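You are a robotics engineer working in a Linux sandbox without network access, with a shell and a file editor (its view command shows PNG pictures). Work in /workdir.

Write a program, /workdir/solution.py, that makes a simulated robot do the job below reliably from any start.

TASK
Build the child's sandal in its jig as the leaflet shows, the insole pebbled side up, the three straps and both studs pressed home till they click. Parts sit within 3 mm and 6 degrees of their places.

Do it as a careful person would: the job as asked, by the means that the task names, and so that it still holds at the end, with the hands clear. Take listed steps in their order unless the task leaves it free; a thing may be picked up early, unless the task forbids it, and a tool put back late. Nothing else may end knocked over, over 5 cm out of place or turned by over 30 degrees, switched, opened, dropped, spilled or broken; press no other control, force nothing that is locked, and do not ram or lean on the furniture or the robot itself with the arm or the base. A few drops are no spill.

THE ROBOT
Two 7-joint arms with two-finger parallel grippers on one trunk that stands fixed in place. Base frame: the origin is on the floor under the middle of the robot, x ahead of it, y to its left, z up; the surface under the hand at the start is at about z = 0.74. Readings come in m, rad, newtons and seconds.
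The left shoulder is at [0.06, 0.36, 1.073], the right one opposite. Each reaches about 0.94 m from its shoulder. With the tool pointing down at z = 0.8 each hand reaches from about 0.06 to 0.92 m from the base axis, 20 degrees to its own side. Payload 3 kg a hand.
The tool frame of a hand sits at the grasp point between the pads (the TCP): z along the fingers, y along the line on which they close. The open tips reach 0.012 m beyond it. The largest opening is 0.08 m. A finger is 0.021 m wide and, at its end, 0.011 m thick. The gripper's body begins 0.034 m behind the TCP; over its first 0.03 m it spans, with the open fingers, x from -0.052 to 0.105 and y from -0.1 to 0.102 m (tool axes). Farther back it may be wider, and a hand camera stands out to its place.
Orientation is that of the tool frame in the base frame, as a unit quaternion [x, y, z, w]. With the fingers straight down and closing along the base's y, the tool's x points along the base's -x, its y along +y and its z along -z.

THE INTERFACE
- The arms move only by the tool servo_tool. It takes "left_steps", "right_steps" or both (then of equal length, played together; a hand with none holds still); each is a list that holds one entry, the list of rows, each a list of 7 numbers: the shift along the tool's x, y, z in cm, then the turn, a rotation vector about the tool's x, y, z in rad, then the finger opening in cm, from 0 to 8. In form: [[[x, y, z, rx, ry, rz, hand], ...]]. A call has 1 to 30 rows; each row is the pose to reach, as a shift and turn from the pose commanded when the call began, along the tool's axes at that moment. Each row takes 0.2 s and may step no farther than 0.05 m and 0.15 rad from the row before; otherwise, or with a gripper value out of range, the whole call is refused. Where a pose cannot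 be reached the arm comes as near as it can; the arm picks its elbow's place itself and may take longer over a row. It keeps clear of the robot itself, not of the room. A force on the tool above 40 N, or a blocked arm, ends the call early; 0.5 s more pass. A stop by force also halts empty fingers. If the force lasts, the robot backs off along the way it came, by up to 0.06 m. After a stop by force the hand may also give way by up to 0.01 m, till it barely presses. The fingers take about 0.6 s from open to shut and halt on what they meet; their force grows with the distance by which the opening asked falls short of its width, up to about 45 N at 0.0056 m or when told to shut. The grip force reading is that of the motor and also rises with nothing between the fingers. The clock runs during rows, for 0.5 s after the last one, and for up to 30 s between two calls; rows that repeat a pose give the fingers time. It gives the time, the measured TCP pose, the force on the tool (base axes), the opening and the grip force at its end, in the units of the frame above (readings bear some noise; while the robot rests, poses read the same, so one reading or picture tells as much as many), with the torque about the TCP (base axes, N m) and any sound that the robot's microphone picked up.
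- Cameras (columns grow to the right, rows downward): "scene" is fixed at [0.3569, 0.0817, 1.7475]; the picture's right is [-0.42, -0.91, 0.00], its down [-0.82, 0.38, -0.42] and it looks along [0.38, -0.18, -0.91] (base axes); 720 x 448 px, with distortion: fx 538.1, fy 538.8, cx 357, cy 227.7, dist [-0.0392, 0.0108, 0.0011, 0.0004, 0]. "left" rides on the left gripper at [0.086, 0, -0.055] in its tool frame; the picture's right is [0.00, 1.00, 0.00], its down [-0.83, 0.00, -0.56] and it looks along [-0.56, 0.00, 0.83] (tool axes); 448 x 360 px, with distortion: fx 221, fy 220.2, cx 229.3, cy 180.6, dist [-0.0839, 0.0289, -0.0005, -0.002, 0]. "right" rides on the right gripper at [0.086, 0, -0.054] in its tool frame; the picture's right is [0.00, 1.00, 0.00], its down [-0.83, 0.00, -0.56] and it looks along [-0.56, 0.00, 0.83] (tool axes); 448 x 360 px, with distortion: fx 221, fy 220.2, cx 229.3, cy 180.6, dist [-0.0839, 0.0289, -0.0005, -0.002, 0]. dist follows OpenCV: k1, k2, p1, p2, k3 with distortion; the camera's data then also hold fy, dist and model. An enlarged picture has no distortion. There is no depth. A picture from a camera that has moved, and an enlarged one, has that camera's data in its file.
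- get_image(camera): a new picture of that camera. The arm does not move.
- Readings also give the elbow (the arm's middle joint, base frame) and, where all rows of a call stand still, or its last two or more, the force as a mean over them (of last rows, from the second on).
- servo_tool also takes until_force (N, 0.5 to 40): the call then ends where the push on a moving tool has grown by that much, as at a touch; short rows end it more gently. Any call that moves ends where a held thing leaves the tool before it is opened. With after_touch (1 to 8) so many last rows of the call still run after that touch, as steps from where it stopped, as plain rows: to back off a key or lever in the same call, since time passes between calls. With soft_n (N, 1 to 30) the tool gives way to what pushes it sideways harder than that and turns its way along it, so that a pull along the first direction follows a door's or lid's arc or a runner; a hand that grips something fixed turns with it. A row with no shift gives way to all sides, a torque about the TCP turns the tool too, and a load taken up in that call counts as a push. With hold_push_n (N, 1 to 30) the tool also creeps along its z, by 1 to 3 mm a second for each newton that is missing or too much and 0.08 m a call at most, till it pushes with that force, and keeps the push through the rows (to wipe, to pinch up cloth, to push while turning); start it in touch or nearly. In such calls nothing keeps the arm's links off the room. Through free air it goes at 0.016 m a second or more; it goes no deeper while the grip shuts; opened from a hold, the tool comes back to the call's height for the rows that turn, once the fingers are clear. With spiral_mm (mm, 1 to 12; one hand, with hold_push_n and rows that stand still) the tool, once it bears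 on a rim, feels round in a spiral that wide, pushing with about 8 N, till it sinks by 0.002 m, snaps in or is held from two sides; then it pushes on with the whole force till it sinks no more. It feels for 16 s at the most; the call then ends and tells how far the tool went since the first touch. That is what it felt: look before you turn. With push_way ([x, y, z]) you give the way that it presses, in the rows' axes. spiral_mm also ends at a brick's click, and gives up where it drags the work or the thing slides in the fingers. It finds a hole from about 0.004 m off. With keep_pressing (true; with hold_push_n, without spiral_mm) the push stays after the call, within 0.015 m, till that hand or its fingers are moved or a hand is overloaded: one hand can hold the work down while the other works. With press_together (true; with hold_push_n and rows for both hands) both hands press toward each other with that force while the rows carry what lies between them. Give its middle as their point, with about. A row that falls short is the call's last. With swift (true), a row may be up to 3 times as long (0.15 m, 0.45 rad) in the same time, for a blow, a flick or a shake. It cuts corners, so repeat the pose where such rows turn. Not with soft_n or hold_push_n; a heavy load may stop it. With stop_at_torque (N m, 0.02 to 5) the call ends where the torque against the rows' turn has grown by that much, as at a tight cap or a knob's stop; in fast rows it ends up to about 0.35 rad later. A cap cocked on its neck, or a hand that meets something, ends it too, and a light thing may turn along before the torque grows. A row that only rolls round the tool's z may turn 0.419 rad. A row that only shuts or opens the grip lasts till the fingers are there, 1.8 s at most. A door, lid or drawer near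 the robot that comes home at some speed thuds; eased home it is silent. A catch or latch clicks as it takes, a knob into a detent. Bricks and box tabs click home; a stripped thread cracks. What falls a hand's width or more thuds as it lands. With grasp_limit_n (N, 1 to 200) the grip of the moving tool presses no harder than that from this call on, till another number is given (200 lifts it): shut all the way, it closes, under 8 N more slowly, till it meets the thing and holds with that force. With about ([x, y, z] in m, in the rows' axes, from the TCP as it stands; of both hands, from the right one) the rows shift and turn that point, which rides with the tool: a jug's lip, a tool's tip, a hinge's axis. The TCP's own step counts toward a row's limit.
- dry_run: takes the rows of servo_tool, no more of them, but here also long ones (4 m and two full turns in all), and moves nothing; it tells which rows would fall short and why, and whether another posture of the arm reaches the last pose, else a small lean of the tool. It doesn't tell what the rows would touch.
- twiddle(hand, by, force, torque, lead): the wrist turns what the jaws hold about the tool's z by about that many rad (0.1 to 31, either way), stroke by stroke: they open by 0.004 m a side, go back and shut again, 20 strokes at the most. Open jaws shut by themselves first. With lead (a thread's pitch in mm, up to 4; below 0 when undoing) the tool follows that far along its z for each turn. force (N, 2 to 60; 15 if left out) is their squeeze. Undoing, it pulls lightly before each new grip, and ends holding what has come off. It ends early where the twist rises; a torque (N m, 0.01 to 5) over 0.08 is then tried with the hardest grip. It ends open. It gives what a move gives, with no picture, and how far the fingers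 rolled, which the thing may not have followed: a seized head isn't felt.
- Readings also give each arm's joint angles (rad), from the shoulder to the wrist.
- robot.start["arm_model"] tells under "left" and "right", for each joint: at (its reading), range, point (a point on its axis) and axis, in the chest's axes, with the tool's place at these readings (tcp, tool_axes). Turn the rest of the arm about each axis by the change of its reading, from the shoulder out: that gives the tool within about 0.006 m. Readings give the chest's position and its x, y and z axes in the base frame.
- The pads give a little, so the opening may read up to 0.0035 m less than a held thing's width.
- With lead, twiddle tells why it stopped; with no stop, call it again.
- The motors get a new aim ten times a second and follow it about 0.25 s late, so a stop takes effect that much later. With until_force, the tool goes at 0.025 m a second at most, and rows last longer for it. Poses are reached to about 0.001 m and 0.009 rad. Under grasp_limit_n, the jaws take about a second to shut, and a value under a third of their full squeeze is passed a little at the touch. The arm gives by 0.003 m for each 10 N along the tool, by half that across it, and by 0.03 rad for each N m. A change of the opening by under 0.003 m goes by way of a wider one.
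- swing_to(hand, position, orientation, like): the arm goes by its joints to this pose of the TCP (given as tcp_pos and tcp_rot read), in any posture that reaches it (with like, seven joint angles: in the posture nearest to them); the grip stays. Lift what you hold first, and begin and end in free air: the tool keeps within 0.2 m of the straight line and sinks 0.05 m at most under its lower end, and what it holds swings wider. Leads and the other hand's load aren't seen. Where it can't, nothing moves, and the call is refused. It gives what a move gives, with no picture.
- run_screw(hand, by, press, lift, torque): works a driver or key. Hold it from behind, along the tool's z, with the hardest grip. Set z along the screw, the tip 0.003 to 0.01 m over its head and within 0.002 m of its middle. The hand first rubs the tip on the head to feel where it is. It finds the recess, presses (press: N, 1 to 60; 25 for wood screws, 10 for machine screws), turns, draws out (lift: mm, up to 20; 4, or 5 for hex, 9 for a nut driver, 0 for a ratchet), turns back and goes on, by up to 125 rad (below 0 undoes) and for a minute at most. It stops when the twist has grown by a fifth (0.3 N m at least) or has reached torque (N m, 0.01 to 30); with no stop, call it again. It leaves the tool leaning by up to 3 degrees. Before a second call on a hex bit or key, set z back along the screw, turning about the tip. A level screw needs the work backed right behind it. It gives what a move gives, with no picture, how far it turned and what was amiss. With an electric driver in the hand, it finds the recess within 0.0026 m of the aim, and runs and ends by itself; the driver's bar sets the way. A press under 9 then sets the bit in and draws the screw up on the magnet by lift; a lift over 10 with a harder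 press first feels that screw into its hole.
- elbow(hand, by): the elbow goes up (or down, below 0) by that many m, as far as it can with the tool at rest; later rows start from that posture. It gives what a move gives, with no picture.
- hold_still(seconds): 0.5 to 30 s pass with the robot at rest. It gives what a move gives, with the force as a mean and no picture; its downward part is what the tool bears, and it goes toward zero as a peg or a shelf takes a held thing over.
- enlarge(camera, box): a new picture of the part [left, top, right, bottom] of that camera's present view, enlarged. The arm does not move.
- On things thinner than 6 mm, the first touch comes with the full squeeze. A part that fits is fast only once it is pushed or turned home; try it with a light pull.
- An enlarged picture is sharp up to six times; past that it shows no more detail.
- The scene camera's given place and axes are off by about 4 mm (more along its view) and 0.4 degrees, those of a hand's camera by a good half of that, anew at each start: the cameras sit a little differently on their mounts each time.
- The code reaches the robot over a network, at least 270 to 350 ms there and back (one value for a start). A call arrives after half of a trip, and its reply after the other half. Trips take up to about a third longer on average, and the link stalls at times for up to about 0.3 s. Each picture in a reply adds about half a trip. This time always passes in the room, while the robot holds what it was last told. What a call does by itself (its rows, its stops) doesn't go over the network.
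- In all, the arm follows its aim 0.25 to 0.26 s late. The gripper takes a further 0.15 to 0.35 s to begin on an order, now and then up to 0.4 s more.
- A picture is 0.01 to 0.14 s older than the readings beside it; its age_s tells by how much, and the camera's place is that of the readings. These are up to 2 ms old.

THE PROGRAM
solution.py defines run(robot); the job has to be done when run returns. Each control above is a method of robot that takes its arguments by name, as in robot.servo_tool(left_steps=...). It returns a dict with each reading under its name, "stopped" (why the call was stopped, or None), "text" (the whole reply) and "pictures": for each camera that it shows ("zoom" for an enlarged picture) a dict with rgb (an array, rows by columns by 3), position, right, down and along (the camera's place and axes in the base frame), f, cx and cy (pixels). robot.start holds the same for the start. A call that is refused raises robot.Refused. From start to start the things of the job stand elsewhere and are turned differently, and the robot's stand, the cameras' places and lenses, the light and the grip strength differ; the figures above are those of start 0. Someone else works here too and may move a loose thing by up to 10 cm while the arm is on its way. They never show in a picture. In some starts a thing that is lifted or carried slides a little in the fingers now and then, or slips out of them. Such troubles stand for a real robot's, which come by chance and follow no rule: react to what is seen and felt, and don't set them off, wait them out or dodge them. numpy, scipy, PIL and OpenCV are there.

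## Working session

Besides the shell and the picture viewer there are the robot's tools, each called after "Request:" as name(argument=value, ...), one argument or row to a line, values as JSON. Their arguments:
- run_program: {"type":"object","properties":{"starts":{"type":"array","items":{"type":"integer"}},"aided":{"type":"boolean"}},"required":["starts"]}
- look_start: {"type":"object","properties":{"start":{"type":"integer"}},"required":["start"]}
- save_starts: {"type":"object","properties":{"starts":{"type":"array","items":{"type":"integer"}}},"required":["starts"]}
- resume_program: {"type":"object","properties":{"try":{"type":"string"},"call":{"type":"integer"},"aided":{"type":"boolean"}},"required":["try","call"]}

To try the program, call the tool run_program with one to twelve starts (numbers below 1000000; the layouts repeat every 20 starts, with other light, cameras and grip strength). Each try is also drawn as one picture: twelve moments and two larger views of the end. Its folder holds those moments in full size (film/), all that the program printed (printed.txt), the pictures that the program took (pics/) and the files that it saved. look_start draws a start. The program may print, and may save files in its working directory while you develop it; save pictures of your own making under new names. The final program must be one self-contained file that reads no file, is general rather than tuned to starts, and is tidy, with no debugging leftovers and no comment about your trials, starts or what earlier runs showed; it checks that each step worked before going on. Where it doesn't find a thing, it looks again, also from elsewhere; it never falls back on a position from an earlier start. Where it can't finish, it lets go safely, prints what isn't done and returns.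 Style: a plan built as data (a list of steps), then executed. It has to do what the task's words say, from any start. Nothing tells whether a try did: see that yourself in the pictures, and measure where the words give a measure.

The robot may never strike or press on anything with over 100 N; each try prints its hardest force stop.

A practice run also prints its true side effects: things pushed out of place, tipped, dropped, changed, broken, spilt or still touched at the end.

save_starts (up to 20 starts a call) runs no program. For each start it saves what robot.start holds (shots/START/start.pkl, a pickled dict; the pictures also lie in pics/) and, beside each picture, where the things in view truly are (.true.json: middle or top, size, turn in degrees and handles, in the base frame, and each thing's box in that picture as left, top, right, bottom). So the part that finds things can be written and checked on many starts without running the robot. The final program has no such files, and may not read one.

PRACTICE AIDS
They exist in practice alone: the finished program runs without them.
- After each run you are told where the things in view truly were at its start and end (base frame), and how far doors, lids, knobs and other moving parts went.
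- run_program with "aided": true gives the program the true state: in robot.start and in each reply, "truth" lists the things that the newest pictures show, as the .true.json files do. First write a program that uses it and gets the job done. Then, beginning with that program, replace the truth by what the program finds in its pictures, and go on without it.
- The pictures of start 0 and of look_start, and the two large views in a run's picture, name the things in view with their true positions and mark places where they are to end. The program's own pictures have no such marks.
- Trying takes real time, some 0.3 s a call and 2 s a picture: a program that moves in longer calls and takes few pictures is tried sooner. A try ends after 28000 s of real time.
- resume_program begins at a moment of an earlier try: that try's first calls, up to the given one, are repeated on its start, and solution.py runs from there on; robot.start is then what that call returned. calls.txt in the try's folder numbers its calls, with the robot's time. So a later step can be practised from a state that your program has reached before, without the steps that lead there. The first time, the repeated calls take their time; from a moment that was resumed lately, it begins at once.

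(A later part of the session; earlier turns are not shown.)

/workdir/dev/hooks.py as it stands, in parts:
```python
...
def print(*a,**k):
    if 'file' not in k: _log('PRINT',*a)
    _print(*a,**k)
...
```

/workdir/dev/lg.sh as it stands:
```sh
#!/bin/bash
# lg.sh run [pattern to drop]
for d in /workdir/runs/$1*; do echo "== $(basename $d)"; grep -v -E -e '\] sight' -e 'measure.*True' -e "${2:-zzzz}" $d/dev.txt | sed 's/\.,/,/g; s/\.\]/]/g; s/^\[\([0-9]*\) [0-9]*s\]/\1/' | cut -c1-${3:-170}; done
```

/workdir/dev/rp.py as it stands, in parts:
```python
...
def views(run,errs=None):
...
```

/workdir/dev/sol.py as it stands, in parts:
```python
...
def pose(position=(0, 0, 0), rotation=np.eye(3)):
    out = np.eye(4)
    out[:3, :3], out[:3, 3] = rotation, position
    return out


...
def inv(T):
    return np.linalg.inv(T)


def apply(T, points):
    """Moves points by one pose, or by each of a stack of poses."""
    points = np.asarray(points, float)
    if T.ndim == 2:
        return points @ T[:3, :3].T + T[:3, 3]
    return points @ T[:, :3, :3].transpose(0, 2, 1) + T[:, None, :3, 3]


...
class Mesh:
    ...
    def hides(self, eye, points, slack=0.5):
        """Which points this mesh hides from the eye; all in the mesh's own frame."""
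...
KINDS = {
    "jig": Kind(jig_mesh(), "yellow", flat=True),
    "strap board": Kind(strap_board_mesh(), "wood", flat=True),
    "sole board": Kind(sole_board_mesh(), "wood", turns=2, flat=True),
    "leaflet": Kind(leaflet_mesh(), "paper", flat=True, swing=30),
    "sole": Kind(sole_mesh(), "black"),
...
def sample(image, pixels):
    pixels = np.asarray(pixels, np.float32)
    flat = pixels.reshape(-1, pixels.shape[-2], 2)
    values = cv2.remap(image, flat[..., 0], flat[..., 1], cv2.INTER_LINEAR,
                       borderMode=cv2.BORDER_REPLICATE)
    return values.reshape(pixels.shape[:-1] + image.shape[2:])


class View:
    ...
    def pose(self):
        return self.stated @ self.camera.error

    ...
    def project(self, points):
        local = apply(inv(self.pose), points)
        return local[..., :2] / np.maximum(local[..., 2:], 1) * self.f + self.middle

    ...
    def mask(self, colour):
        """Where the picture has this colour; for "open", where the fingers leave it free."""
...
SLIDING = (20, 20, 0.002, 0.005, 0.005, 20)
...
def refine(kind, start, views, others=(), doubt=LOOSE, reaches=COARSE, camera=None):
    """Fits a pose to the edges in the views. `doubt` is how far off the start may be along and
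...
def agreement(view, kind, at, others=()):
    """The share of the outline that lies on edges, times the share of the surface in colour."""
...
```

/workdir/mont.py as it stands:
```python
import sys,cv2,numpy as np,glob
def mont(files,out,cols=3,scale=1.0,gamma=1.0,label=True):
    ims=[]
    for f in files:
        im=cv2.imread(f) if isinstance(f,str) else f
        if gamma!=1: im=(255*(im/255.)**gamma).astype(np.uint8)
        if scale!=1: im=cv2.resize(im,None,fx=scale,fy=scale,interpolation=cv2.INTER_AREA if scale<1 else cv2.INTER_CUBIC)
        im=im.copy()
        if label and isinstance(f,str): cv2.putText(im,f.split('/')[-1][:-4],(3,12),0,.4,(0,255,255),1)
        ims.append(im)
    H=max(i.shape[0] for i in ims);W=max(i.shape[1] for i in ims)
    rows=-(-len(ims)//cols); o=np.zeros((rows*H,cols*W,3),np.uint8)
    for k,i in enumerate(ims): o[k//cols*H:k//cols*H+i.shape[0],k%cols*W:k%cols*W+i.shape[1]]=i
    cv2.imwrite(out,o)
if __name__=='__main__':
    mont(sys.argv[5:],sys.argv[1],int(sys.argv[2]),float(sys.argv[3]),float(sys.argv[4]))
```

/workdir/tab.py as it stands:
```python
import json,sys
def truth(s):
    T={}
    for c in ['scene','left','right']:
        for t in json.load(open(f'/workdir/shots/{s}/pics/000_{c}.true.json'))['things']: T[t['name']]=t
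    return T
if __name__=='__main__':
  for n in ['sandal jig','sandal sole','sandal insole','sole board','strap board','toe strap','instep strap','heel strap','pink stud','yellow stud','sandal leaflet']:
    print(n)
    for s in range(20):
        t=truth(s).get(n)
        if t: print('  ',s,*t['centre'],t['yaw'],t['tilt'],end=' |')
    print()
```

```bash
cd /workdir; cat src/70_building.py dev/hooks.py
```

```text
# ---------------------------------------------------------------- building

@dataclass
class Seat:
    """How a part goes in. It meets the mouth `entry` above its place and is guided over the next
    `lead_in`. It may be let go `proud` above its place, or is pushed till it gives its `clicks`."""
    entry: float
    lead_in: float = 0.0
    proud: float = 1.0
    clicks: int = 0


@dataclass
class Fitting:
    """A step that sets a part on a base; `place` is its pose there."""
    part: str
    base: str
    place: np.ndarray
    seat: Seat


@dataclass
class Check:
    """A step that makes sure that some parts are still in their places."""
    parts: tuple


@dataclass
class Load:
    """A part in the fingers: its pose in the tool frame, the grasp, and where it was taken from."""
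    name: str
    held: np.ndarray
    grasp: Grasp
    source: np.ndarray

    @property
    def kind(self):
        return KINDS[self.name]


SQUEEZE, BLOCKED, SEATING, CLICKING = 40, 4.5, 9.0, 30.0
GIVE_ALONG, GIVE_ACROSS = 0.3, 0.15
ATTEMPTS = 9
RESTING_TILTS = {"heel strap": (0, -45), "pink stud": (0, 90), "yellow stud": (0, 90)}
PRESS_POINTS = {
    "sole": [(-70, 0, BED), (70, -3, BED)],
    "cushion": [(0, 0, INSERT)], "shank": [(-14, 0, INSERT), (14, 0, INSERT)],
    "ring": [(0, 0, INSERT)], "core": [(0, 0, INSERT)],
    "insole": [(-60, 0, 7.2), (0, 3, 7.2), (60, -2, 7.2)],
    "toe strap": [(0, 0, POST_FOOT["toe strap"] + 7)],
    "instep strap": [(0, 0, POST_FOOT["instep strap"] + 7)],
    "heel strap": [(0, 31, 36.4), (0, -31, 36.4)],
    "pink stud": [(0, 0, 13)], "yellow stud": [(0, 0, 13)],
}


class Builder:
    """Carries out steps, checking each."""

    def __init__(self, robot):
        self.bench = Bench(robot)
        self.done, self.clicks = {}, dict.fromkeys(PARTS, 0)

    def goal(self, step):
        return self.bench.places[step.base] @ step.place

    # ------------------------------------------------------------ taking and letting go

    def pick(self, name, carry):
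        bench, hand, kind = self.bench, carry.hand, KINDS[name]
        at, width = bench.places[name], carry.grasp.width
        target = at @ carry.grasp.tool
        bench.travel(hand, target)
        hand.set_fingers(width + 2 * PICK_GAP)
        view = hand.look(bench.centre(name), kind.mesh.radius + 14)
        fit = refine(kind, at, [view], bench.shapes(name), SLIDING)
        distance, turned = mismatch(kind, fit.pose, at)
        if fit.grades[0] is not None and (fit.grade < LIKELY or distance > 1.8 or turned > 4):
            raise Trouble(f"the {name} has moved")
        if hand.feel(shift(z=12) @ target, 8, step=5) or hand.feel(target, 6, step=1.5):
            raise Trouble(f"the fingers met something by the {name}")
        hand.set_fingers(0, grasp_limit_n=SQUEEZE)
        if not -4.5 < hand.opening - width < 2.5:
            hand.set_fingers(width + 2 * PICK_GAP)
            raise Trouble(f"the fingers did not close on the {name}")
        hand.load = Load(name, inv(hand.tool) @ bench.places.pop(name), carry.grasp, at)
        hand.move(shift(z=15) @ hand.aim, step=4)

    def check_load(self, hand):
        """Measures how the part sits in the fingers."""
        load = hand.load
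        if hand.opening < load.grasp.width - 5:
            raise Trouble(f"the {load.name} slipped out of the fingers")
        at, mesh = hand.tool @ load.held, load.kind.mesh
        view = hand.look(apply(at, mesh.centre), mesh.radius + 14)
        firm = refine(load.kind, at, [view], (), (0.08,) * 3 + (0.4,) * 3, FINE)
        slid = refine(load.kind, at, [view], (), (3,) * 3 + (8,) * 3)
        fit = slid if slid.grade > firm.grade + 0.08 else firm
        if fit.grade < LIKELY:
            raise Trouble(f"the {load.name} is not as it should be in the fingers")
        load.held = inv(hand.tool) @ fit.pose
        load.held[1, 3] -= (load.held @ load.grasp.tool)[1, 3]

    def aim_load(self, hand, goal, proud):
        """The tool's pose that puts the load at its goal, and how far above that it must let go."""
        load = hand.load
        access = Access([hand], self.bench.relief(), [Grasp(inv(load.held), load.grasp.width, 0)],
                        goal @ load.kind.twins(), 0, proud + 1.5)
        cost = access.cost.ravel() + 3 * (np.arange(access.cost.size) > 0)
        if not np.isfinite(cost.min()):
            raise Trouble(f"the {load.name} has slid too far in the fingers")
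        return access.tools[cost.argmin(), 0], access.lift[cost.argmin(), 0]

    def bring(self, hand, goal, seat):
        """Carries the load to just above the mouth of its place. Gives what aim_load gives."""
        self.bench.travel(hand, goal @ inv(hand.load.held))
        self.check_load(hand)
        tool, _ = self.aim_load(hand, goal, seat.proud)
        if np.linalg.norm(rotvec(tool @ inv(hand.aim))) > 0.06:
            self.bench.travel(hand, tool)
        if hand.feel(shift(z=seat.entry + 7) @ tool, 8, step=5):
            raise Trouble(f"the {hand.load.name} met something on its way down")
        self.check_load(hand)
        return self.aim_load(hand, tool @ hand.load.held, seat.proud)

    def release(self, hand, at):
        """Takes the push off the load, opens just wide enough and rises."""
        if hand.force[2] > 2:
            hand.move(pose(hand.force * (GIVE_ACROSS, GIVE_ACROSS, GIVE_ALONG)) @ hand.aim, step=2)
        self.bench.places[hand.load.name], hand.load = at, None
        hand.set_fingers(hand.opening + 5.5)
        hand.move(shift(z=20) @ hand.aim, step=4)

    def set_down(self, hand, tool):
        """Lowers the load till it stands on something, and leaves it there."""
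        if not hand.feel(shift(z=4) @ tool, 6, step=3):
            hand.feel(shift(z=-2) @ tool, 3.5)
        self.release(hand, hand.tool @ hand.load.held)

    def make_safe(self):
        """Puts back what a hand still holds, or notes where a part was lost."""
        bench = self.bench
        for hand in bench.hands:
            for _ in range(3):
                load = hand.load
                if load and hand.opening < max(load.grasp.width - 5, 1):
                    height = hand.tool[2, 3] - (load.source @ load.grasp.tool)[2, 3]
                    bench.places[load.name], hand.load = shift(z=-height) @ hand.tool @ load.held, None
                elif load:
                    try:
                        bench.travel(hand, load.source @ inv(load.held))
                        self.set_down(hand, load.source @ inv(load.held))
                    except Trouble as trouble:
                        print(f"While putting the {load.name} back, {trouble}.")

    # ------------------------------------------------------------ setting parts in

    def way_in(self, hand, seat):
        """The direction in which a blocked part has to move: with the push of a lead-in, or else
        away from the side on which it bears."""
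        force, torque, load = hand.force, hand.torque, hand.load
        if seat.lead_in:
            return unit(force * (1, 1, 0))
        at = hand.tool @ load.held
        lever = apply(at, load.kind.mesh.centre) - hand.tool[:3, 3]
        bearing = np.cross(Z, torque - np.cross(lever, force))
        sides = bearing @ at[:3, :3] / np.ptp(load.kind.mesh.points, axis=0)
        return -unit(at[:3, :2] @ sides[:2] * (1, 1, 0))

    def find_mouth(self, hand, tool, seat):
        """Feels for the way in, till the part is past the lead-in. Tells whether it got there."""
        aside, height = np.zeros(3), seat.entry + 1.5
        inside = max(seat.entry - seat.lead_in - 1.6, 1.6)
        for _ in range(28):
            hand.move(pose(aside + height * Z) @ tool, step=1.5)
            reached = (hand.tool - tool)[2, 3]
            self.note("mouth", height, reached, aside[:2], (hand.tool - tool)[:2, 3], hand.force, hand.torque)
            if reached < inside:
                return True
            if hand.force[2] > BLOCKED * (2 if seat.lead_in else 1):
                aside, height = 0.8 * aside + 0.65 * self.way_in(hand, seat), reached + 0.7
            else:
                aside, height = aside + 0.6 * GIVE_ACROSS * hand.force * (1, 1, 0), height - 2.2
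        return False

    def push(self, hand, name, seat, depth):
        """Presses down by at most that depth, giving way to the sides, till the part is home."""
        limit = CLICKING if seat.clicks else SEATING
        bottom = hand.tool[2, 3] - depth - (GIVE_ALONG * limit if seat.clicks else 1)
        while hand.aim[2, 3] > bottom + 0.1 and hand.force[2] < limit:
            down = min(hand.aim[2, 3] - bottom, 2.5, 0.5 + GIVE_ALONG * (limit - hand.force[2]))
            heard = hand.clicks
            hand.move(pose(0.6 * GIVE_ACROSS * hand.force * (1, 1, 0) - down * Z) @ hand.aim, step=0.8)
            self.clicks[name] += hand.clicks - heard
            self.note("push", hand.tool[2, 3] - bottom - (GIVE_ALONG * limit if seat.clicks else 1), hand.force, hand.torque, self.clicks[name])

    def insert(self, step, carry):
        hand, seat = carry.hand, step.seat
        tool, lift = self.bring(hand, carry.goal, seat)
        self.clicks[step.part] = 0
        if self.find_mouth(hand, tool, seat):
            self.push(hand, step.part, seat, (hand.tool - tool)[2, 3] - lift)
        elif seat.clicks:
            raise Trouble(f"the {step.part} found no way in")
        self.release(hand, tool @ hand.load.held)

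    def press(self, step):
        """Coaxes a part that is nearly in place: shut fingers draw it over and press it down."""
        bench, name, kind = self.bench, step.part, KINDS[step.part]
        at, goal = bench.places[name], self.goal(step)
        if kind.flips and at[2, 2] < 0:
            at = at @ kind.twins()[-1]
        points = np.array(PRESS_POINTS[name])
        point = points[np.argmax(apply(at, points)[:, 2] - apply(goal, points)[:, 2])]
        taps = [tap for azimuth in range(0, 360, 45) for tap in pinches((0, 0, 0), azimuth, 0, 0)]
        access = Access(bench.hands, bench.relief(name), taps, pose(apply(at, point))[None], 0, 1.5)
        if not np.isfinite(access.best.min()):
            raise Trouble(f"no finger can get at the {name}")
        number, tap = np.unravel_index(access.best.argmin(), access.best.shape)
        hand, tool = bench.hands[number], access.tools[0, tap]
        bench.travel(hand, tool)
        hand.set_fingers(0)
        if hand.feel(shift(z=10) @ tool, 6, step=5):
            raise Trouble(f"the fingers met something above the {name}")
        hand.feel(shift(z=-3) @ tool, 3.5)
        astray = apply(goal, kind.mesh.centre) - apply(at, kind.mesh.centre)
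        if not step.seat.clicks:
            hand.move(shift(z=-1) @ hand.aim, pose(astray * (1.2, 1.2, 0) - 1.5 * Z) @ hand.aim, step=0.8)
        self.push(hand, name, step.seat, 3 + abs(astray[2]))
        hand.move(shift(z=25) @ hand.aim, step=4)

    # ------------------------------------------------------------ steps

    def resting_poses(self, name):
        """Poses on free, flat patches of the bench where a part can be left for a while."""
        bench, kind = self.bench, KINDS[name]
        relief, room = bench.relief(), int(kind.mesh.radius) + 18
        highest = relief.grown(room)
        lowest = cv2.erode(relief.maps[0], np.ones((2 * room - 24,) * 2, np.uint8))
        jig, spots = bench.places["jig"], []
        grid = np.stack(np.meshgrid(np.arange(room - 190, 121, 10), np.arange(-440, 441, 10), [0]), -1)
        grid = apply(jig, grid.reshape(-1, 3))
        cells = tuple((grid[:, :2] - Relief.CORNER).astype(int).T)
        grid[:, 2] = highest[cells]
        free = (highest[cells] - lowest[cells] < 1.5) & (grid[:, 2] < TABLE + BOARD + 2)
        crowding = relief.grown(room + 45)[cells] - grid[:, 2]
        ease = np.hypot(grid[:, 0] - 540, (np.abs(grid[:, 1]) - 200) / 2) + 2 * crowding
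        for spot in grid[free][np.argsort(ease[free])]:
            if len(spots) < 3 and all(np.linalg.norm(spot - other) > 130 for other in spots):
                spots.append(spot)
        poses = []
        for spot, tilt in itertools.product(spots, RESTING_TILTS.get(name, (0,))):
            swing = 360 // kind.turns if kind.turns else 360 if tilt else 1
            for yaw in range(0, swing, 45):
                at = turn(Z, yaw) @ turn(Y, tilt) @ pose(-kind.mesh.centre)
                poses.append(pose(spot - apply(at, kind.mesh.points)[:, 2].min() * Z) @ at)
        return poses

    def plan(self, step):
        """The part to move next and its carry: the step's own part, or one that is in the way."""
        bench, name = self.bench, step.part

        def carry_without(*others):
            return plan_carry(bench.hands, bench.relief(name, *others), name, bench.places[name],
                              self.goal(step), step.seat.proud, lambda: self.resting_poses(name))

        carry = carry_without()
        if carry:
            return name, carry
        gaps = {other: np.linalg.norm(bench.centre(other) - bench.centre(name))
                for other in PARTS if other in bench.places and other not in (name, *self.done)}
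        for other in sorted(gaps, key=gaps.get)[:3]:
            if carry_without(other):
                bench.examine(other)
                rests = [at for at in self.resting_poses(other)
                         if np.linalg.norm(at[:3, 3] - bench.centre(name)) > 150]
                carry = plan_removal(bench.hands, bench.relief(other), other, bench.places[other], rests)
                if carry:
                    return other, carry
        raise Trouble(f"no hand can take the {name} to its place")

    def offset(self, step):
        """Measures a part and its base. Gives how far the part is from its place."""
        bench, kind = self.bench, KINDS[step.part]
        bench.examine(step.part)
        if mismatch(kind, bench.places[step.part], self.goal(step))[0] < 12 and step.base != "jig":
            fit = refine(KINDS[step.base], bench.places[step.base], bench.views[step.part],
                         bench.shapes(step.base), (1, 1, 0.01, 0.005, 0.005, 0.1), FINE[1:])
            if fit.grade > LIKELY:
                bench.places[step.base] = fit.pose
        return mismatch(kind, bench.places[step.part], self.goal(step))

    def settle(self, step):
        """Notes a part as done: level and at its height, but where it was measured to the sides."""
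        at, goal, kind = self.bench.places[step.part], self.goal(step), KINDS[step.part]
        twins = goal @ kind.twins()
        twin = twins[np.linalg.norm(rotvec(at @ inv(twins)), axis=1).argmin()]
        aside = (apply(at, kind.mesh.centre) - apply(goal, kind.mesh.centre)) * (1, 1, 0)
        spin = rotvec(at @ inv(twin)) * Z * bool(kind.turns)
        self.bench.places[step.part] = nudge(goal, np.r_[aside, spin], apply(goal, kind.mesh.centre))
        self.done[step.part] = step

    def fit(self, step):
        presses = 0
        for _ in range(ATTEMPTS):
            try:
                distance, turned = self.offset(step)
                if distance < 2.0 and turned < 4:
                    self.settle(step)
                    return
                if distance < step.seat.entry + 1.5 and turned < 30 and presses < 2:
                    presses += 1
                    self.press(step)
                    continue
                name, carry = self.plan(step)
                self.pick(name, carry)
                presses = 0
                if carry.final:
                    self.insert(step, carry)
                else:
                    self.set_down(carry.hand, self.bring(carry.hand, carry.goal, Seat(0))[0])
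            except Trouble as trouble:
                print(f"{step.part}: {trouble}; looking again.")
                self.make_safe()
        raise Trouble(f"the {step.part} would not go in")

    def check(self, step):
        bench = self.bench
        views = bench.look_twice(bench.centre("sole") + 10 * Z, 115, distance=230)
        for name in step.parts:
            kind, at, others = KINDS[name], bench.places[name], bench.shapes(name)
            fit = refine(kind, at, views, others, LOOSE, FINE)
            self.note("check", name, fit.grades, mismatch(kind, fit.pose, at))
            distance, turned = mismatch(kind, fit.pose, self.goal(self.done[name]))
            if fit.grade < LIKELY or distance > 2.2 or turned > 5:
                self.fit(self.done.pop(name))

    def note(self, *what):
        pass


# ================= development hooks (not part of the final program)
import pickle as _pk, time as _tm, traceback as _tb
_LOG=[None];_ST={'n':0,'clock':0,'truth':{}}
def _log(*a):
    if _LOG[0] is None: _LOG[0]=open('dev.txt','w')
    def f(x):
        if isinstance(x,np.ndarray): return np.array2string(x,precision=1,suppress_small=True,separator=',').replace(' ','')
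        return f'{x:.2f}' if isinstance(x,float) else str(x)
    print(f"[{_ST['n']} {_ST['clock']:.0f}s]",*map(f,a),file=_LOG[0],flush=True)
def _d(name,at):
    c=apply(at,KINDS[name].mesh.centre);return f'({c[0]:.1f},{c[1]:.1f},{c[2]:.1f}) y{np.degrees(np.arctan2(at[1,0],at[0,0])):.1f} t{angle(at[:3,2],Z):.1f}'
def _e(T): return np.r_[T[:3,3],np.degrees(rotvec(T))]
_KN={id(k):n for n,k in KINDS.items()}
def _pack(r):
    r=dict(r);r['pictures']={k:{**p,'rgb':cv2.imencode('.png',p['rgb'])[1]} for k,p in (r.get('pictures') or {}).items()};return r
class _Rec:
    def __init__(s,robot,save=True):
        _ST.setdefault('start',robot.start);s._r=robot;s.start=robot.start;s.Refused=robot.Refused;s._f=open('rec.pkl','wb') if save else None
        if save: _pk.dump(('start',{},_pack(robot.start)),s._f)
    def __getattr__(s,name):
        def call(**kw):
            _ST['n']+=1
            try: r=getattr(s._r,name)(**kw)
            except s.Refused as x:
                _log('REFUSED',name,str(x)[:300])
                if s._f: _pk.dump((name,kw,str(x)),s._f);s._f.flush()
                raise
            if s._f: _pk.dump((name,kw,_pack(r)),s._f);s._f.flush()
            _ST['clock']=r.get('clock',_ST['clock'])
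            if r['stopped'] and 'as much as was asked' not in r['stopped']: _log('STOP',r['stopped'][:200])
            for l in r['text'].split('\n'):
                if 'sound' in l.lower() or 'heard' in l.lower() or 'microphone' in l.lower(): _log('SOUND',l[:200])
            return r
        return call
def _wrap(owner,name,after=None,before=None):
    g=globals() if owner is None else None
    old=g[name] if g else getattr(owner,name)
    def new(*a,**k):
        if before: before(*a,**k)
        t=_tm.process_time();r=old(*a,**k)
        if after: after(r,_tm.process_time()-t,*a,**k)
        return r
    if g: g[name]=new
    else: setattr(owner,name,new)
_G=lambda f:[None if g is None else round(g,2) for g in f.grades]
_wrap(Bench,'sightings',lambda r,t,s,n,*a,**k:_log('sight',n,[(_d(n,f.pose),round(float(f.grade),2)) for f in r[:3]],t))
_wrap(Bench,'find_jig',lambda r,t,s:_log('jig',_d('jig',s.places['jig']),'leaflet',_d('leaflet',s.places['leaflet']),*[np.r_[h.camera.error[:3,3],1000*rotvec(h.camera.error)] for h in s.hands],t))
_wrap(Bench,'survey',lambda r,t,s:_log('boards',*[_d(n,s.places[n]) for n in BOARDS],t))
_wrap(Bench,'measure',lambda r,t,s,n,*a:_log('measure',n,r,_d(n,s.places[n]),[round(agreement(v,KINDS[n],s.places[n],s.shapes(n)) or -1,2) for v in s.views[n]],t))
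_wrap(Builder,'plan',lambda r,t,s,st:_log('plan',r[0],r[1].hand.side,'final' if r[1].final else 'stage '+_d(r[0],r[1].goal),f'w{r[1].grasp.width} tilt {angle((s.bench.places[r[0]]@r[1].grasp.tool)[:3,2],-Z):.0f}/{angle((r[1].goal@r[1].grasp.tool)[:3,2],-Z):.0f}',t))
_wrap(Builder,'pick',lambda r,t,s,n,c:_log('picked',n,c.hand.opening))
def _pre(s,h,*a,**k): _ST['held']=h.load.held.copy()
_wrap(Builder,'check_load',lambda r,t,s,h:_log('load','shift',apply(h.load.held,h.load.kind.mesh.centre)-apply(_ST['held'],h.load.kind.mesh.centre),'rot',np.degrees(rotvec(h.load.held@inv(_ST['held']))),'open',h.opening),_pre)
_wrap(Builder,'offset',lambda r,t,s,st:_log('offset',st.part,np.array(r),apply(s.bench.places[st.part],KINDS[st.part].mesh.centre)-apply(s.goal(st),KINDS[st.part].mesh.centre),'base',_d(st.base,s.bench.places[st.base])) if r[0]<25 else None)
_wrap(Builder,'press',None,lambda s,st:_log('PRESS',st.part))
def _save(r,t,s,st):
    b=s.bench;_pk.dump(dict(places=b.places,done=list(s.done),errors=[h.camera.error for h in b.hands],aims=[(h.aim,h.asked) for h in b.hands],active=[h.side for h in b.active],start=_ST['start']),open(f"state{_ST['n']}.pkl",'wb'));_log('DONE',st.part)
_wrap(Builder,'fit',_save)
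_wrap(Hand,'feel',lambda r,t,s,w,f,*a,**k:_log('felt',f,'at',(s.tool-w)[:3,3],s.force) if r else None)
Builder.note=lambda s,*a:_log(*a)
_print=print
def print(*a,**k):
    if 'file' not in k: _log('PRINT',*a)
    _print(*a,**k)
_run=run
def run(robot,save=True):
    t=_tm.time()
    try: _run(_Rec(robot,save))
    except Exception:
        _log(_tb.format_exc()[-900:])
    _log('END real',_tm.time()-t,'cpu',_tm.process_time())
```

```bash
cd /workdir; dev/lg.sh 014_start3 'mouth|push|load' | head -70; cat dev/rp.py dev/v1.py dev/load.py dev/calls.py dev/sub.py; ls runs/014_start2 runs/014_start3
```

```text
== 014_start3
36 jig (615.1,14.4,752.0) y0.1 t0.0 leaflet (951.1,51.0,872.5) y-7.2 t0.0 [0.6,1,-2.7,0.7,2.4,-5.5] [2.4,1.1,0.4,0.2,-2.3,-4.3] 11.93
52 boards (614.4,-205.3,744.0) y0.0 t0.0 (603.0,243.8,744.0) y1.6 t0.0 30.09
56 plan sole left final w58.3 tilt 0/0 0.22
64 picked sole 58.40
85 offset sole [0.6,0.1] [-0.4,-0.4,-0] base (615.1,14.4,752.0) y0.1 t0.0
85 DONE sole
90 plan cushion right final w30 tilt 0/0 0.16
97 picked cushion 28.70
116 offset cushion [0.7,1.5] [0.5,-0.4,-0.2] base (614.1,14.0,763.0) y-0.0 t0.0
116 DONE cushion
120 plan shank right final w56 tilt 10/40 0.23
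127 picked shank 54.60
132 PRINT shank: the shank is not as it should be in the fingers; looking again.
138 felt 3.50 at [0.4,0.1,1.9] [0.4,0.8,0.8]
150 PRINT shank: no hand can take the shank to its place; looking again.
158 PRINT shank: no hand can take the shank to its place; looking again.
162 plan shank right final w16 tilt 0/0 0.11
165 PRINT shank: the shank has moved; looking again.
170 plan shank right final w16 tilt 0/0 0.13
173 PRINT shank: the shank has moved; looking again.
178 plan shank right final w16 tilt 0/0 0.12
181 PRINT shank: the shank has moved; looking again.
186 plan shank right final w16 tilt 0/0 0.11
189 PRINT shank: the shank has moved; looking again.
194 plan shank right final w16 tilt 0/0 0.12
197 PRINT shank: the shank has moved; looking again.
202 plan shank right final w16 tilt 0/0 0.26
205 PRINT shank: the shank has moved; looking again.
205 PRINT Stopped, because the shank would not go in. Not done: shank, ring, core, insole, toe strap, instep strap, heel strap, pink stud, yellow stud.
206 END real 324.33 cpu 90.66
import sys,pickle,cv2,os,glob,numpy as np
sys.path.insert(0,'/workdir');sys.path.insert(0,'/workdir/dev')
def records(run):
    f=open(glob.glob(f'/workdir/runs/{run}*')[0]+'/rec.pkl','rb');R=[]
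    while True:
        try: R.append(pickle.load(f))
        except EOFError: return R
def unpack(r):
    r=dict(r);r['pictures']={k:{**p,'rgb':cv2.imdecode(p['rgb'],1)} for k,p in r['pictures'].items()};return r
class End(BaseException): pass
class Replay:
    class Refused(Exception): pass
    def __init__(s,run,upto=10**9):
        s.R=records(run);s.start=unpack(s.R[0][2]);s.k=0;s.upto=upto
    def __getattr__(s,name):
        def call(**kw):
            s.k+=1
            if s.k>=len(s.R) or s.k>s.upto: raise End('end')
            n,a,r=s.R[s.k]
            if n!=name: raise End(f'diverged at {s.k}: {name} vs {n}')
            if isinstance(r,str): raise s.Refused(r)
            return unpack(r)
        return call
def views(run,errs=None):
    import load as L
    R=records(run);st=unpack(R[0][2]);cams={h:L.Camera(st['pictures'][h],L.toolof(st,h),80) for h in L.HANDS};V={}
    if errs is None:
        import re
        for l in open(glob.glob(f'/workdir/runs/{run}*')[0]+'/dev.txt'):
            if '] jig (' in l: errs=[np.array(eval(x)) for x in re.findall(r'\[[-0-9.,]+\]',l)[-2:]]
    for h,e in zip(L.HANDS,errs or []): cams[h].error=L.nudge(np.eye(4),np.r_[e[:3],np.array(e[3:])/1000],np.zeros(3))
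    for k,(n,a,r) in enumerate(R[1:],1):
        if isinstance(r,str): continue
        st.update(r)
        if n=='enlarge':
            h=a['camera'];V[k]=L.View(cams[h],unpack(r)['pictures']['zoom'],L.toolof(st,h),1000*st[h+'_opening'])
    return V,cams
from load import *
from rp import *
V,c=views(sys.argv[1]);ks=list(map(int,sys.argv[2:]))
mont([draw(V[k],[]) for k in ks],'../pics/m.png',min(4,len(ks)),.9)
import glob,sys,pickle,time,types
sys.path.insert(0,'/workdir')
from mont import mont
from tab import truth
src=''.join(open(f).read() for f in sorted(glob.glob('/workdir/src/*.py')))
open('/workdir/dev/sol.py','w').write(src)
from sol import *
NAMES={'jig':'sandal jig','sole':'sandal sole','insole':'sandal insole','cushion':'ball cushion','ring':'heel ring','core':'heel core'}
def toolof(s,h): return pose(1000*np.array(s[h+'_tcp_pos']),Rotation.from_quat(s[h+'_tcp_rot']).as_matrix())
def startviews(s):
    d=pickle.load(open(f'/workdir/shots/{s}/start.pkl','rb'));cams={};vs=[]
    for h in HANDS:
        cams[h]=Camera(d['pictures'][h],toolof(d,h),80);vs.append(View(cams[h],d['pictures'][h],toolof(d,h),80))
    return d,cams,vs
def draw(v,items,sc=1,gamma=.8):
    im=cv2.resize((255*(v.rgb[:,:,::-1]/255.)**gamma).astype(np.uint8),None,fx=sc,fy=sc,interpolation=cv2.INTER_CUBIC)
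    for mesh,at in items:
        p=mesh.contours(apply(inv(at),v.eye),max(.3,3*abs(pixel_size(v,apply(at,mesh.centre)))/sc))[0]
        for u in (v.project(apply(at,p))+.5)*sc-.5:
            if np.abs(u).max()<5000: cv2.circle(im,tuple(np.round(u*8).astype(int).tolist()),5,(0,255,0),-1,cv2.LINE_AA,3)
    return im
def desc(name,at):
    m=KINDS[name].mesh;return f'{np.round(apply(at,m.centre),1)} yaw {np.degrees(np.arctan2(at[1,0],at[0,0])):.1f} tilt {angle(at[:3,2],Z):.1f}'
from rp import *
from scipy.spatial.transform import Rotation as Ro
R=records(sys.argv[1]);np.set_printoptions(precision=1,suppress=True,linewidth=200)
for k in range(int(sys.argv[2]),min(len(R),int(sys.argv[3])+1)):
    n,a,r=R[k]
    if isinstance(r,str): print(k,n,'REFUSED',r);continue
    if n=='servo_tool':
        h='left' if 'left_steps' in a else 'right';rows=np.array(a[h+'_steps'][0])
        print(k,f"{r['clock']:.0f}",h[0],len(rows),np.r_[rows[-1,:3]*10,np.degrees(rows[-1,3:6]),rows[-1,6]*10],'->',1000*np.array(r[h+'_tcp_pos']),np.array(r[h+'_ft_force']),round(1000*r[h+'_opening'],1),*[f'{x}={v}' for x,v in a.items() if 'steps' not in x],(r['stopped'] or '')[:18])
    else: print(k,n,a if n!='enlarge' else a['box'])
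def sub(p,*pairs):
    p='/workdir/'+p;s=open(p).read()
    for a,b in zip(pairs[::2],pairs[1::2]):
        assert s.count(a)==1,(p,a,s.count(a));s=s.replace(a,b)
    open(p,'w').write(s)
def cut(p,a,b,new):
    p='/workdir/'+p;s=open(p).read();i=s.index(a);j=s.index(b,i) if b else len(s)
    open(p,'w').write(s[:i]+new+s[j:])
runs/014_start2:
calls.txt
dev.txt
film
film.png
pics
printed.txt
rec.pkl
solution.py
state116.pkl
state149.pkl
state205.pkl
state251.pkl
state259.pkl
state263.pkl
state293.pkl
state331.pkl
state370.pkl
state407.pkl
state443.pkl
state478.pkl
state86.pkl

runs/014_start3:
calls.txt
dev.txt
film
film.png
pics
printed.txt
rec.pkl
solution.py
state116.pkl
state85.pkl
```

```bash
cd /workdir/dev; grep -n -E '^\[(11[6-9]|1[2-6][0-9]) ' ../runs/014_start3/dev.txt | cut -c1-220; python3 calls.py 014_start3 116 166 | cut -c1-150 | grep enlarge; python3 v1.py 014_start3 118 120 123 129 132 142 164 165 2>&1 | tail -3
```

```text
40:[116 237s] measure cushion True (660.6,13.4,763.8) y1.4 t0.0 [0.95, 0.94] 1.63
41:[116 237s] offset cushion [0.7,1.5] [0.5,-0.4,-0.2] base (614.1,14.0,763.0) y-0.0 t0.0
42:[116 237s] DONE cushion
43:[120 245s] measure shank True (589.3,-295.4,760.5) y0.0 t50.0 [0.68, 0.77] 1.25
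44:[120 245s] plan shank right final w56 tilt 10/40 0.23
45:[127 260s] picked shank 54.60
46:[132 271s] PRINT shank: the shank is not as it should be in the fingers; looking again.
47:[138 288s] felt 3.50 at [0.4,0.1,1.9] [0.4,0.8,0.8]
48:[146 301s] measure shank True (589.3,-296.1,760.4) y-0.2 t50.6 [0.78, 0.69] 1.00
49:[150 310s] measure toe strap True (613.7,-375.2,762.6) y57.7 t0.0 [0.69, 0.72] 1.19
50:[150 310s] PRINT shank: no hand can take the shank to its place; looking again.
51:[154 320s] measure shank True (589.2,-296.2,760.3) y-0.2 t50.6 [0.79, 0.68] 1.18
52:[158 331s] measure toe strap True (613.9,-375.0,762.3) y57.7 t0.0 [0.69, 0.75] 1.69
53:[158 331s] PRINT shank: no hand can take the shank to its place; looking again.
54:[162 340s] measure shank True (589.4,-296.0,760.2) y-0.3 t0.0 [0.76, 0.88] 1.27
55:[162 340s] plan shank right final w16 tilt 0/0 0.11
56:[165 349s] PRINT shank: the shank has moved; looking again.
116 enlarge [175, 132, 282, 218]
118 enlarge [170, 129, 286, 222]
120 enlarge [171, 129, 287, 222]
123 enlarge [153, 106, 305, 228]
132 enlarge [112, 165, 344, 352]
144 enlarge [171, 129, 286, 222]
146 enlarge [170, 129, 286, 222]
148 enlarge [153, 114, 307, 237]
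150 enlarge [153, 114, 306, 237]
152 enlarge [172, 129, 287, 222]
154 enlarge [170, 129, 286, 222]
156 enlarge [153, 113, 307, 236]
158 enlarge [152, 114, 306, 237]
160 enlarge [171, 128, 287, 221]
162 enlarge [171, 130, 287, 222]
165 enlarge [154, 116, 303, 236]
    mont([draw(V[k],[]) for k in ks],'../pics/m.png',min(4,len(ks)),.9)
               ~^^^
KeyError: 129
```

```bash
cd /workdir/dev; python3 v1.py 014_start3 118 120 123 132 144 160 162 165; cd ..; python3 -c "
from tab import truth
t=truth(3)
for k,v in t.items(): print(k,v)
" | cut -c1-200
```

```text
sandal jig {'name': 'sandal jig', 'centre': [0.615, 0.015, 0.751], 'size': [0.14, 0.25, 0.022], 'yaw': -90.0, 'tilt': 0, 'foot_top_z': [0.74, 0.762], 'box': [285, 107, 401, 231]}
sandal sole {'name': 'sandal sole', 'centre': [0.605, 0.184, 0.769], 'size': [0.091, 0.208, 0.022], 'yaw': -88.0, 'tilt': 0, 'foot_top_z': [0.758, 0.78], 'box': [390, 122, 456, 229]}
heel ring {'name': 'heel ring', 'centre': [0.51, -0.295, 0.76], 'size': [0.031, 0.031, 0.008], 'yaw': -90.0, 'tilt': 0, 'foot_top_z': [0.756, 0.764], 'box': [132, 112, 155, 136]}
heel core {'name': 'heel core', 'centre': [0.5, -0.235, 0.76], 'size': [0.017, 0.017, 0.008], 'yaw': -90.0, 'tilt': 0, 'foot_top_z': [0.756, 0.764], 'box': [178, 110, 191, 124]}
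shank {'name': 'shank', 'centre': [0.59, -0.295, 0.76], 'size': [0.016, 0.056, 0.008], 'yaw': -90.0, 'tilt': 0, 'foot_top_z': [0.756, 0.764], 'box': [145, 155, 161, 186]}
ball cushion {'name': 'ball cushion', 'centre': [0.667, -0.29, 0.76], 'size': [0.046, 0.03, 0.008], 'yaw': -90.0, 'tilt': 0, 'foot_top_z': [0.756, 0.764], 'box': [151, 199, 177, 214]}
sandal insole {'name': 'sandal insole', 'centre': [0.601, 0.309, 0.762], 'size': [0.068, 0.2, 0.009], 'yaw': -88.0, 'tilt': 0, 'foot_top_z': [0.758, 0.767]}
toe strap {'name': 'toe strap', 'centre': [0.614, -0.375, 0.766], 'size': [0.084, 0.021, 0.053], 'yaw': 148.0, 'tilt': 0, 'foot_top_z': [0.74, 0.792], 'box': [96, 158, 126, 204]}
instep strap {'name': 'instep strap', 'centre': [0.908, -0.324, 0.774], 'size': [0.079, 0.024, 0.068], 'yaw': 149.0, 'tilt': 0, 'foot_top_z': [0.74, 0.808], 'box': [156, 264, 179, 299]}
heel strap {'name': 'heel strap', 'centre': [0.601, -0.186, 0.76], 'size': [0.066, 0.059, 0.058], 'yaw': -11.0, 'tilt': 45, 'foot_top_z': [0.718, 0.801], 'box': [195, 160, 247, 206]}
pink stud {'name': 'pink stud', 'centre': [0.695, -0.383, 0.746], 'size': [0.019, 0.019, 0.013], 'yaw': 144.0, 'tilt': 0, 'foot_top_z': [0.74, 0.753], 'box': [117, 207, 129, 217]}
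yellow stud {'name': 'yellow stud', 'centre': [0.498, -0.394, 0.746], 'size': [0.022, 0.022, 0.013], 'yaw': -137.0, 'tilt': 0, 'foot_top_z': [0.74, 0.753], 'box': [71, 105, 90, 122]}
sole board {'name': 'sole board', 'centre': [0.603, 0.244, 0.749], 'size': [0.25, 0.26, 0.018], 'yaw': -88.0, 'tilt': 0, 'foot_top_z': [0.74, 0.758], 'box': [366, 98, 456, 227]}
strap board {'name': 'strap board', 'centre': [0.615, -0.205, 0.766], 'size': [0.25, 0.3, 0.052], 'yaw': -90.0, 'tilt': 0, 'foot_top_z': [0.74, 0.792], 'box': [116, 89, 295, 237]}
```

View /workdir/pics/m.png

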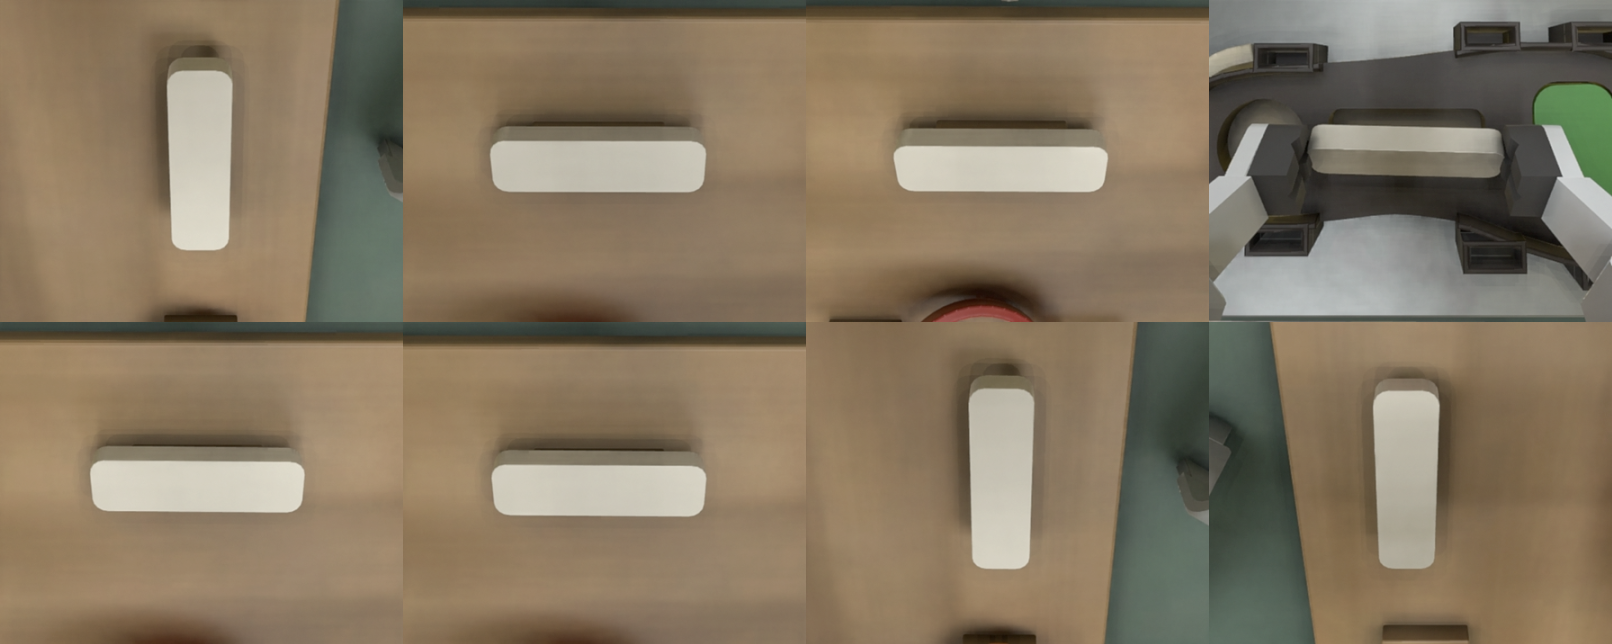

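```bash
cd /workdir/dev; cat > g1.py <<'E'
from load import *
from rp import *
import sol
V,c=views('014_start3')
print({h:c[h].white for h in c})
at=pose((589.4,-296.0,756.2))
k=KINDS['shank']
for n in (118,120,123,144,160,162,165):
    v=V[n];cl=k.mesh.cloud[:600];cl=cl[~k.mesh.hides(apply(inv(at),v.eye),cl)]
    px=v.project(apply(at,cl));rgb=sample(v.rgb,px).astype(float);top=cl[:,2]>7.9
    lg=np.log((rgb+8)/v.camera.white);hue=lg[:,::2]-lg[:,1:2]
    print(n,'top',np.median(rgb[top],0),np.median(hue[top],0).round(2),lg[top].mean().round(2),'side',np.median(rgb[~top],0),np.median(hue[~top],0).round(2),lg[~top].mean().round(2),'grey',sample(v.mask('grey'),px).mean().round(2),'agree',agreement(v,k,at), [round(agreement(v,k,refine(k,at,[v],(),SLIDING).pose),2)])
E
python3 g1.py; cat col.py | head -40
```

```text
{'left': array([159. , 153.5, 148. ]), 'right': array([114. , 113.5, 109.5])}
118 top [194. 189. 172.] [ 0.02 -0.06] 0.52 side [99. 88. 63.] [ 0.11 -0.26] -0.15 grey 0.84 agree 0.2910774061216529 [0.78]
120 top [183. 177. 161.] [ 0.02 -0.05] 0.45 side [97. 89. 72.] [ 0.09 -0.17] -0.38 grey 0.69 agree 0.3616308231078396 [0.79]
123 top [199. 194. 177.] [ 0.02 -0.05] 0.54 side [110.  100.5  81. ] [ 0.08 -0.17] -0.27 grey 0.69 agree 0.3861977864333671 [0.76]
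144 top [205. 200. 182.] [ 0.02 -0.05] 0.58 side [111. 102.  82.] [ 0.08 -0.16] -0.09 grey 0.72 agree 0.8043112455960543 [0.8]
160 top [196. 191. 174.] [ 0.02 -0.05] 0.54 side [106.  98.  79.] [ 0.08 -0.16] -0.17 grey 0.72 agree 0.768218034802675 [0.83]
162 top [186. 181. 164.] [ 0.02 -0.06] 0.49 side [95.  84.5 60. ] [ 0.1  -0.25] -0.15 grey 0.87 agree 0.8297377682593401 [0.78]
165 top [162. 155. 138.] [ 0.03 -0.08] 0.32 side [101.  87.  70.] [ 0.14 -0.17] -0.19 grey 0.8 agree 0.22915775568359645 [0.77]
from vw import *
from tab import truth
ims=[];S={}
for s in range(20):
    d=pickle.load(open(f'../shots/{s}/start.pkl','rb'));T=truth(s)
    for h in('left','right'):
        P=d['pictures'][h];v=V(P);im=P['rgb']
        if s%2==0 and h=='right' : ims.append(im[:,:,::-1])
        if s in(5,11) and h=='left': ims.append(im[:,:,::-1])
        K=np.array([[P['f'],0,P['cx']],[0,P['fy'],P['cy']],[0,0,1]])
        def col(X):
            c=(np.array(X)-v.p)@v.R;u=cv2.projectPoints(c[None],np.zeros(3),np.zeros(3),K,P['dist'])[0].ravel()
            if not(3<u[0]<444 and 3<u[1]<250): return None
            return np.median(im[int(u[1]):int(u[1])+2,int(u[0]):int(u[0])+2].reshape(-1,3),0)
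        p=np.array(d[h+'_tcp_pos']);R=Rot.from_quat(d[h+'_tcp_rot']).as_matrix()
        def top(n,off=(0,0,0),dz=0):
            if n not in T or T[n]['tilt']>3: return [9,9,9]
            t=T[n];return np.r_[t['centre'][:2],t['foot_top_z'][1]+dz]+Rot.from_euler('z',t['yaw']+90,degrees=True).apply(off)
        pts={'mat':top('sandal jig',(-.14,0,0),-.022),'wood':top('strap board',(-.02,-.03,0),-.044),'wood2':top('sole board',(-.115,0,0),-.01),'plate':top('sandal jig',(-.03,.05,0),-.01),'foot':top('sandal jig',(-.05,0,0),-.01),'sole':top('sandal sole',(.08,-.003,0),-.006),'insole':top('sandal insole'),'ring':top('heel ring',(.012,0,0)),'core':top('heel core'),'shank':top('shank'),'cushion':top('ball cushion'),'toe':top('toe strap',(0,.02,0),-.011),'instep':top('instep strap',(0,.02,0),-.013),'heel':top('heel strap',(-.028,0,0),-.008),'pink':top('pink stud',dz=-.003),'yellow':top('yellow stud',dz=-.003)}
        for k,X in pts.items():
            c=col(X)
            if c is not None: S.setdefault(k,{})[s,h]=c
        c=(p+R@[.009,.058,-.015]-v.p)@v.R;u=cv2.projectPoints(c[None],np.zeros(3),np.zeros(3),K,P['dist'])[0].ravel().astype(int)
        S.setdefault('finger',{})[s,h]=np.median(im[u[1]-2:u[1]+3,u[0]-2:u[0]+3].reshape(-1,3),0)
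f=lambda c:np.stack([np.log((c[...,0]+8)/(c[...,1]+8)),np.log((c[...,2]+8)/(c[...,1]+8)),np.log(c.mean(-1)+8)],-1)
for k,v in S.items():
    a=f(np.array(list(v.values())));b=np.array([f(c)-f(S['finger'][i]) for i,c in v.items()])
    q=lambda a:(np.percentile(a,90,0)-np.percentile(a,10,0))/2
    print(f'{k:8}',len(a),np.median(list(v.values()),0),np.round(np.median(a,0),2),np.round(q(a),2),'| wb',np.round(np.median(b,0),2),np.round(q(b),2))
mont(ims,'../pics/m.png',4,.8)
```

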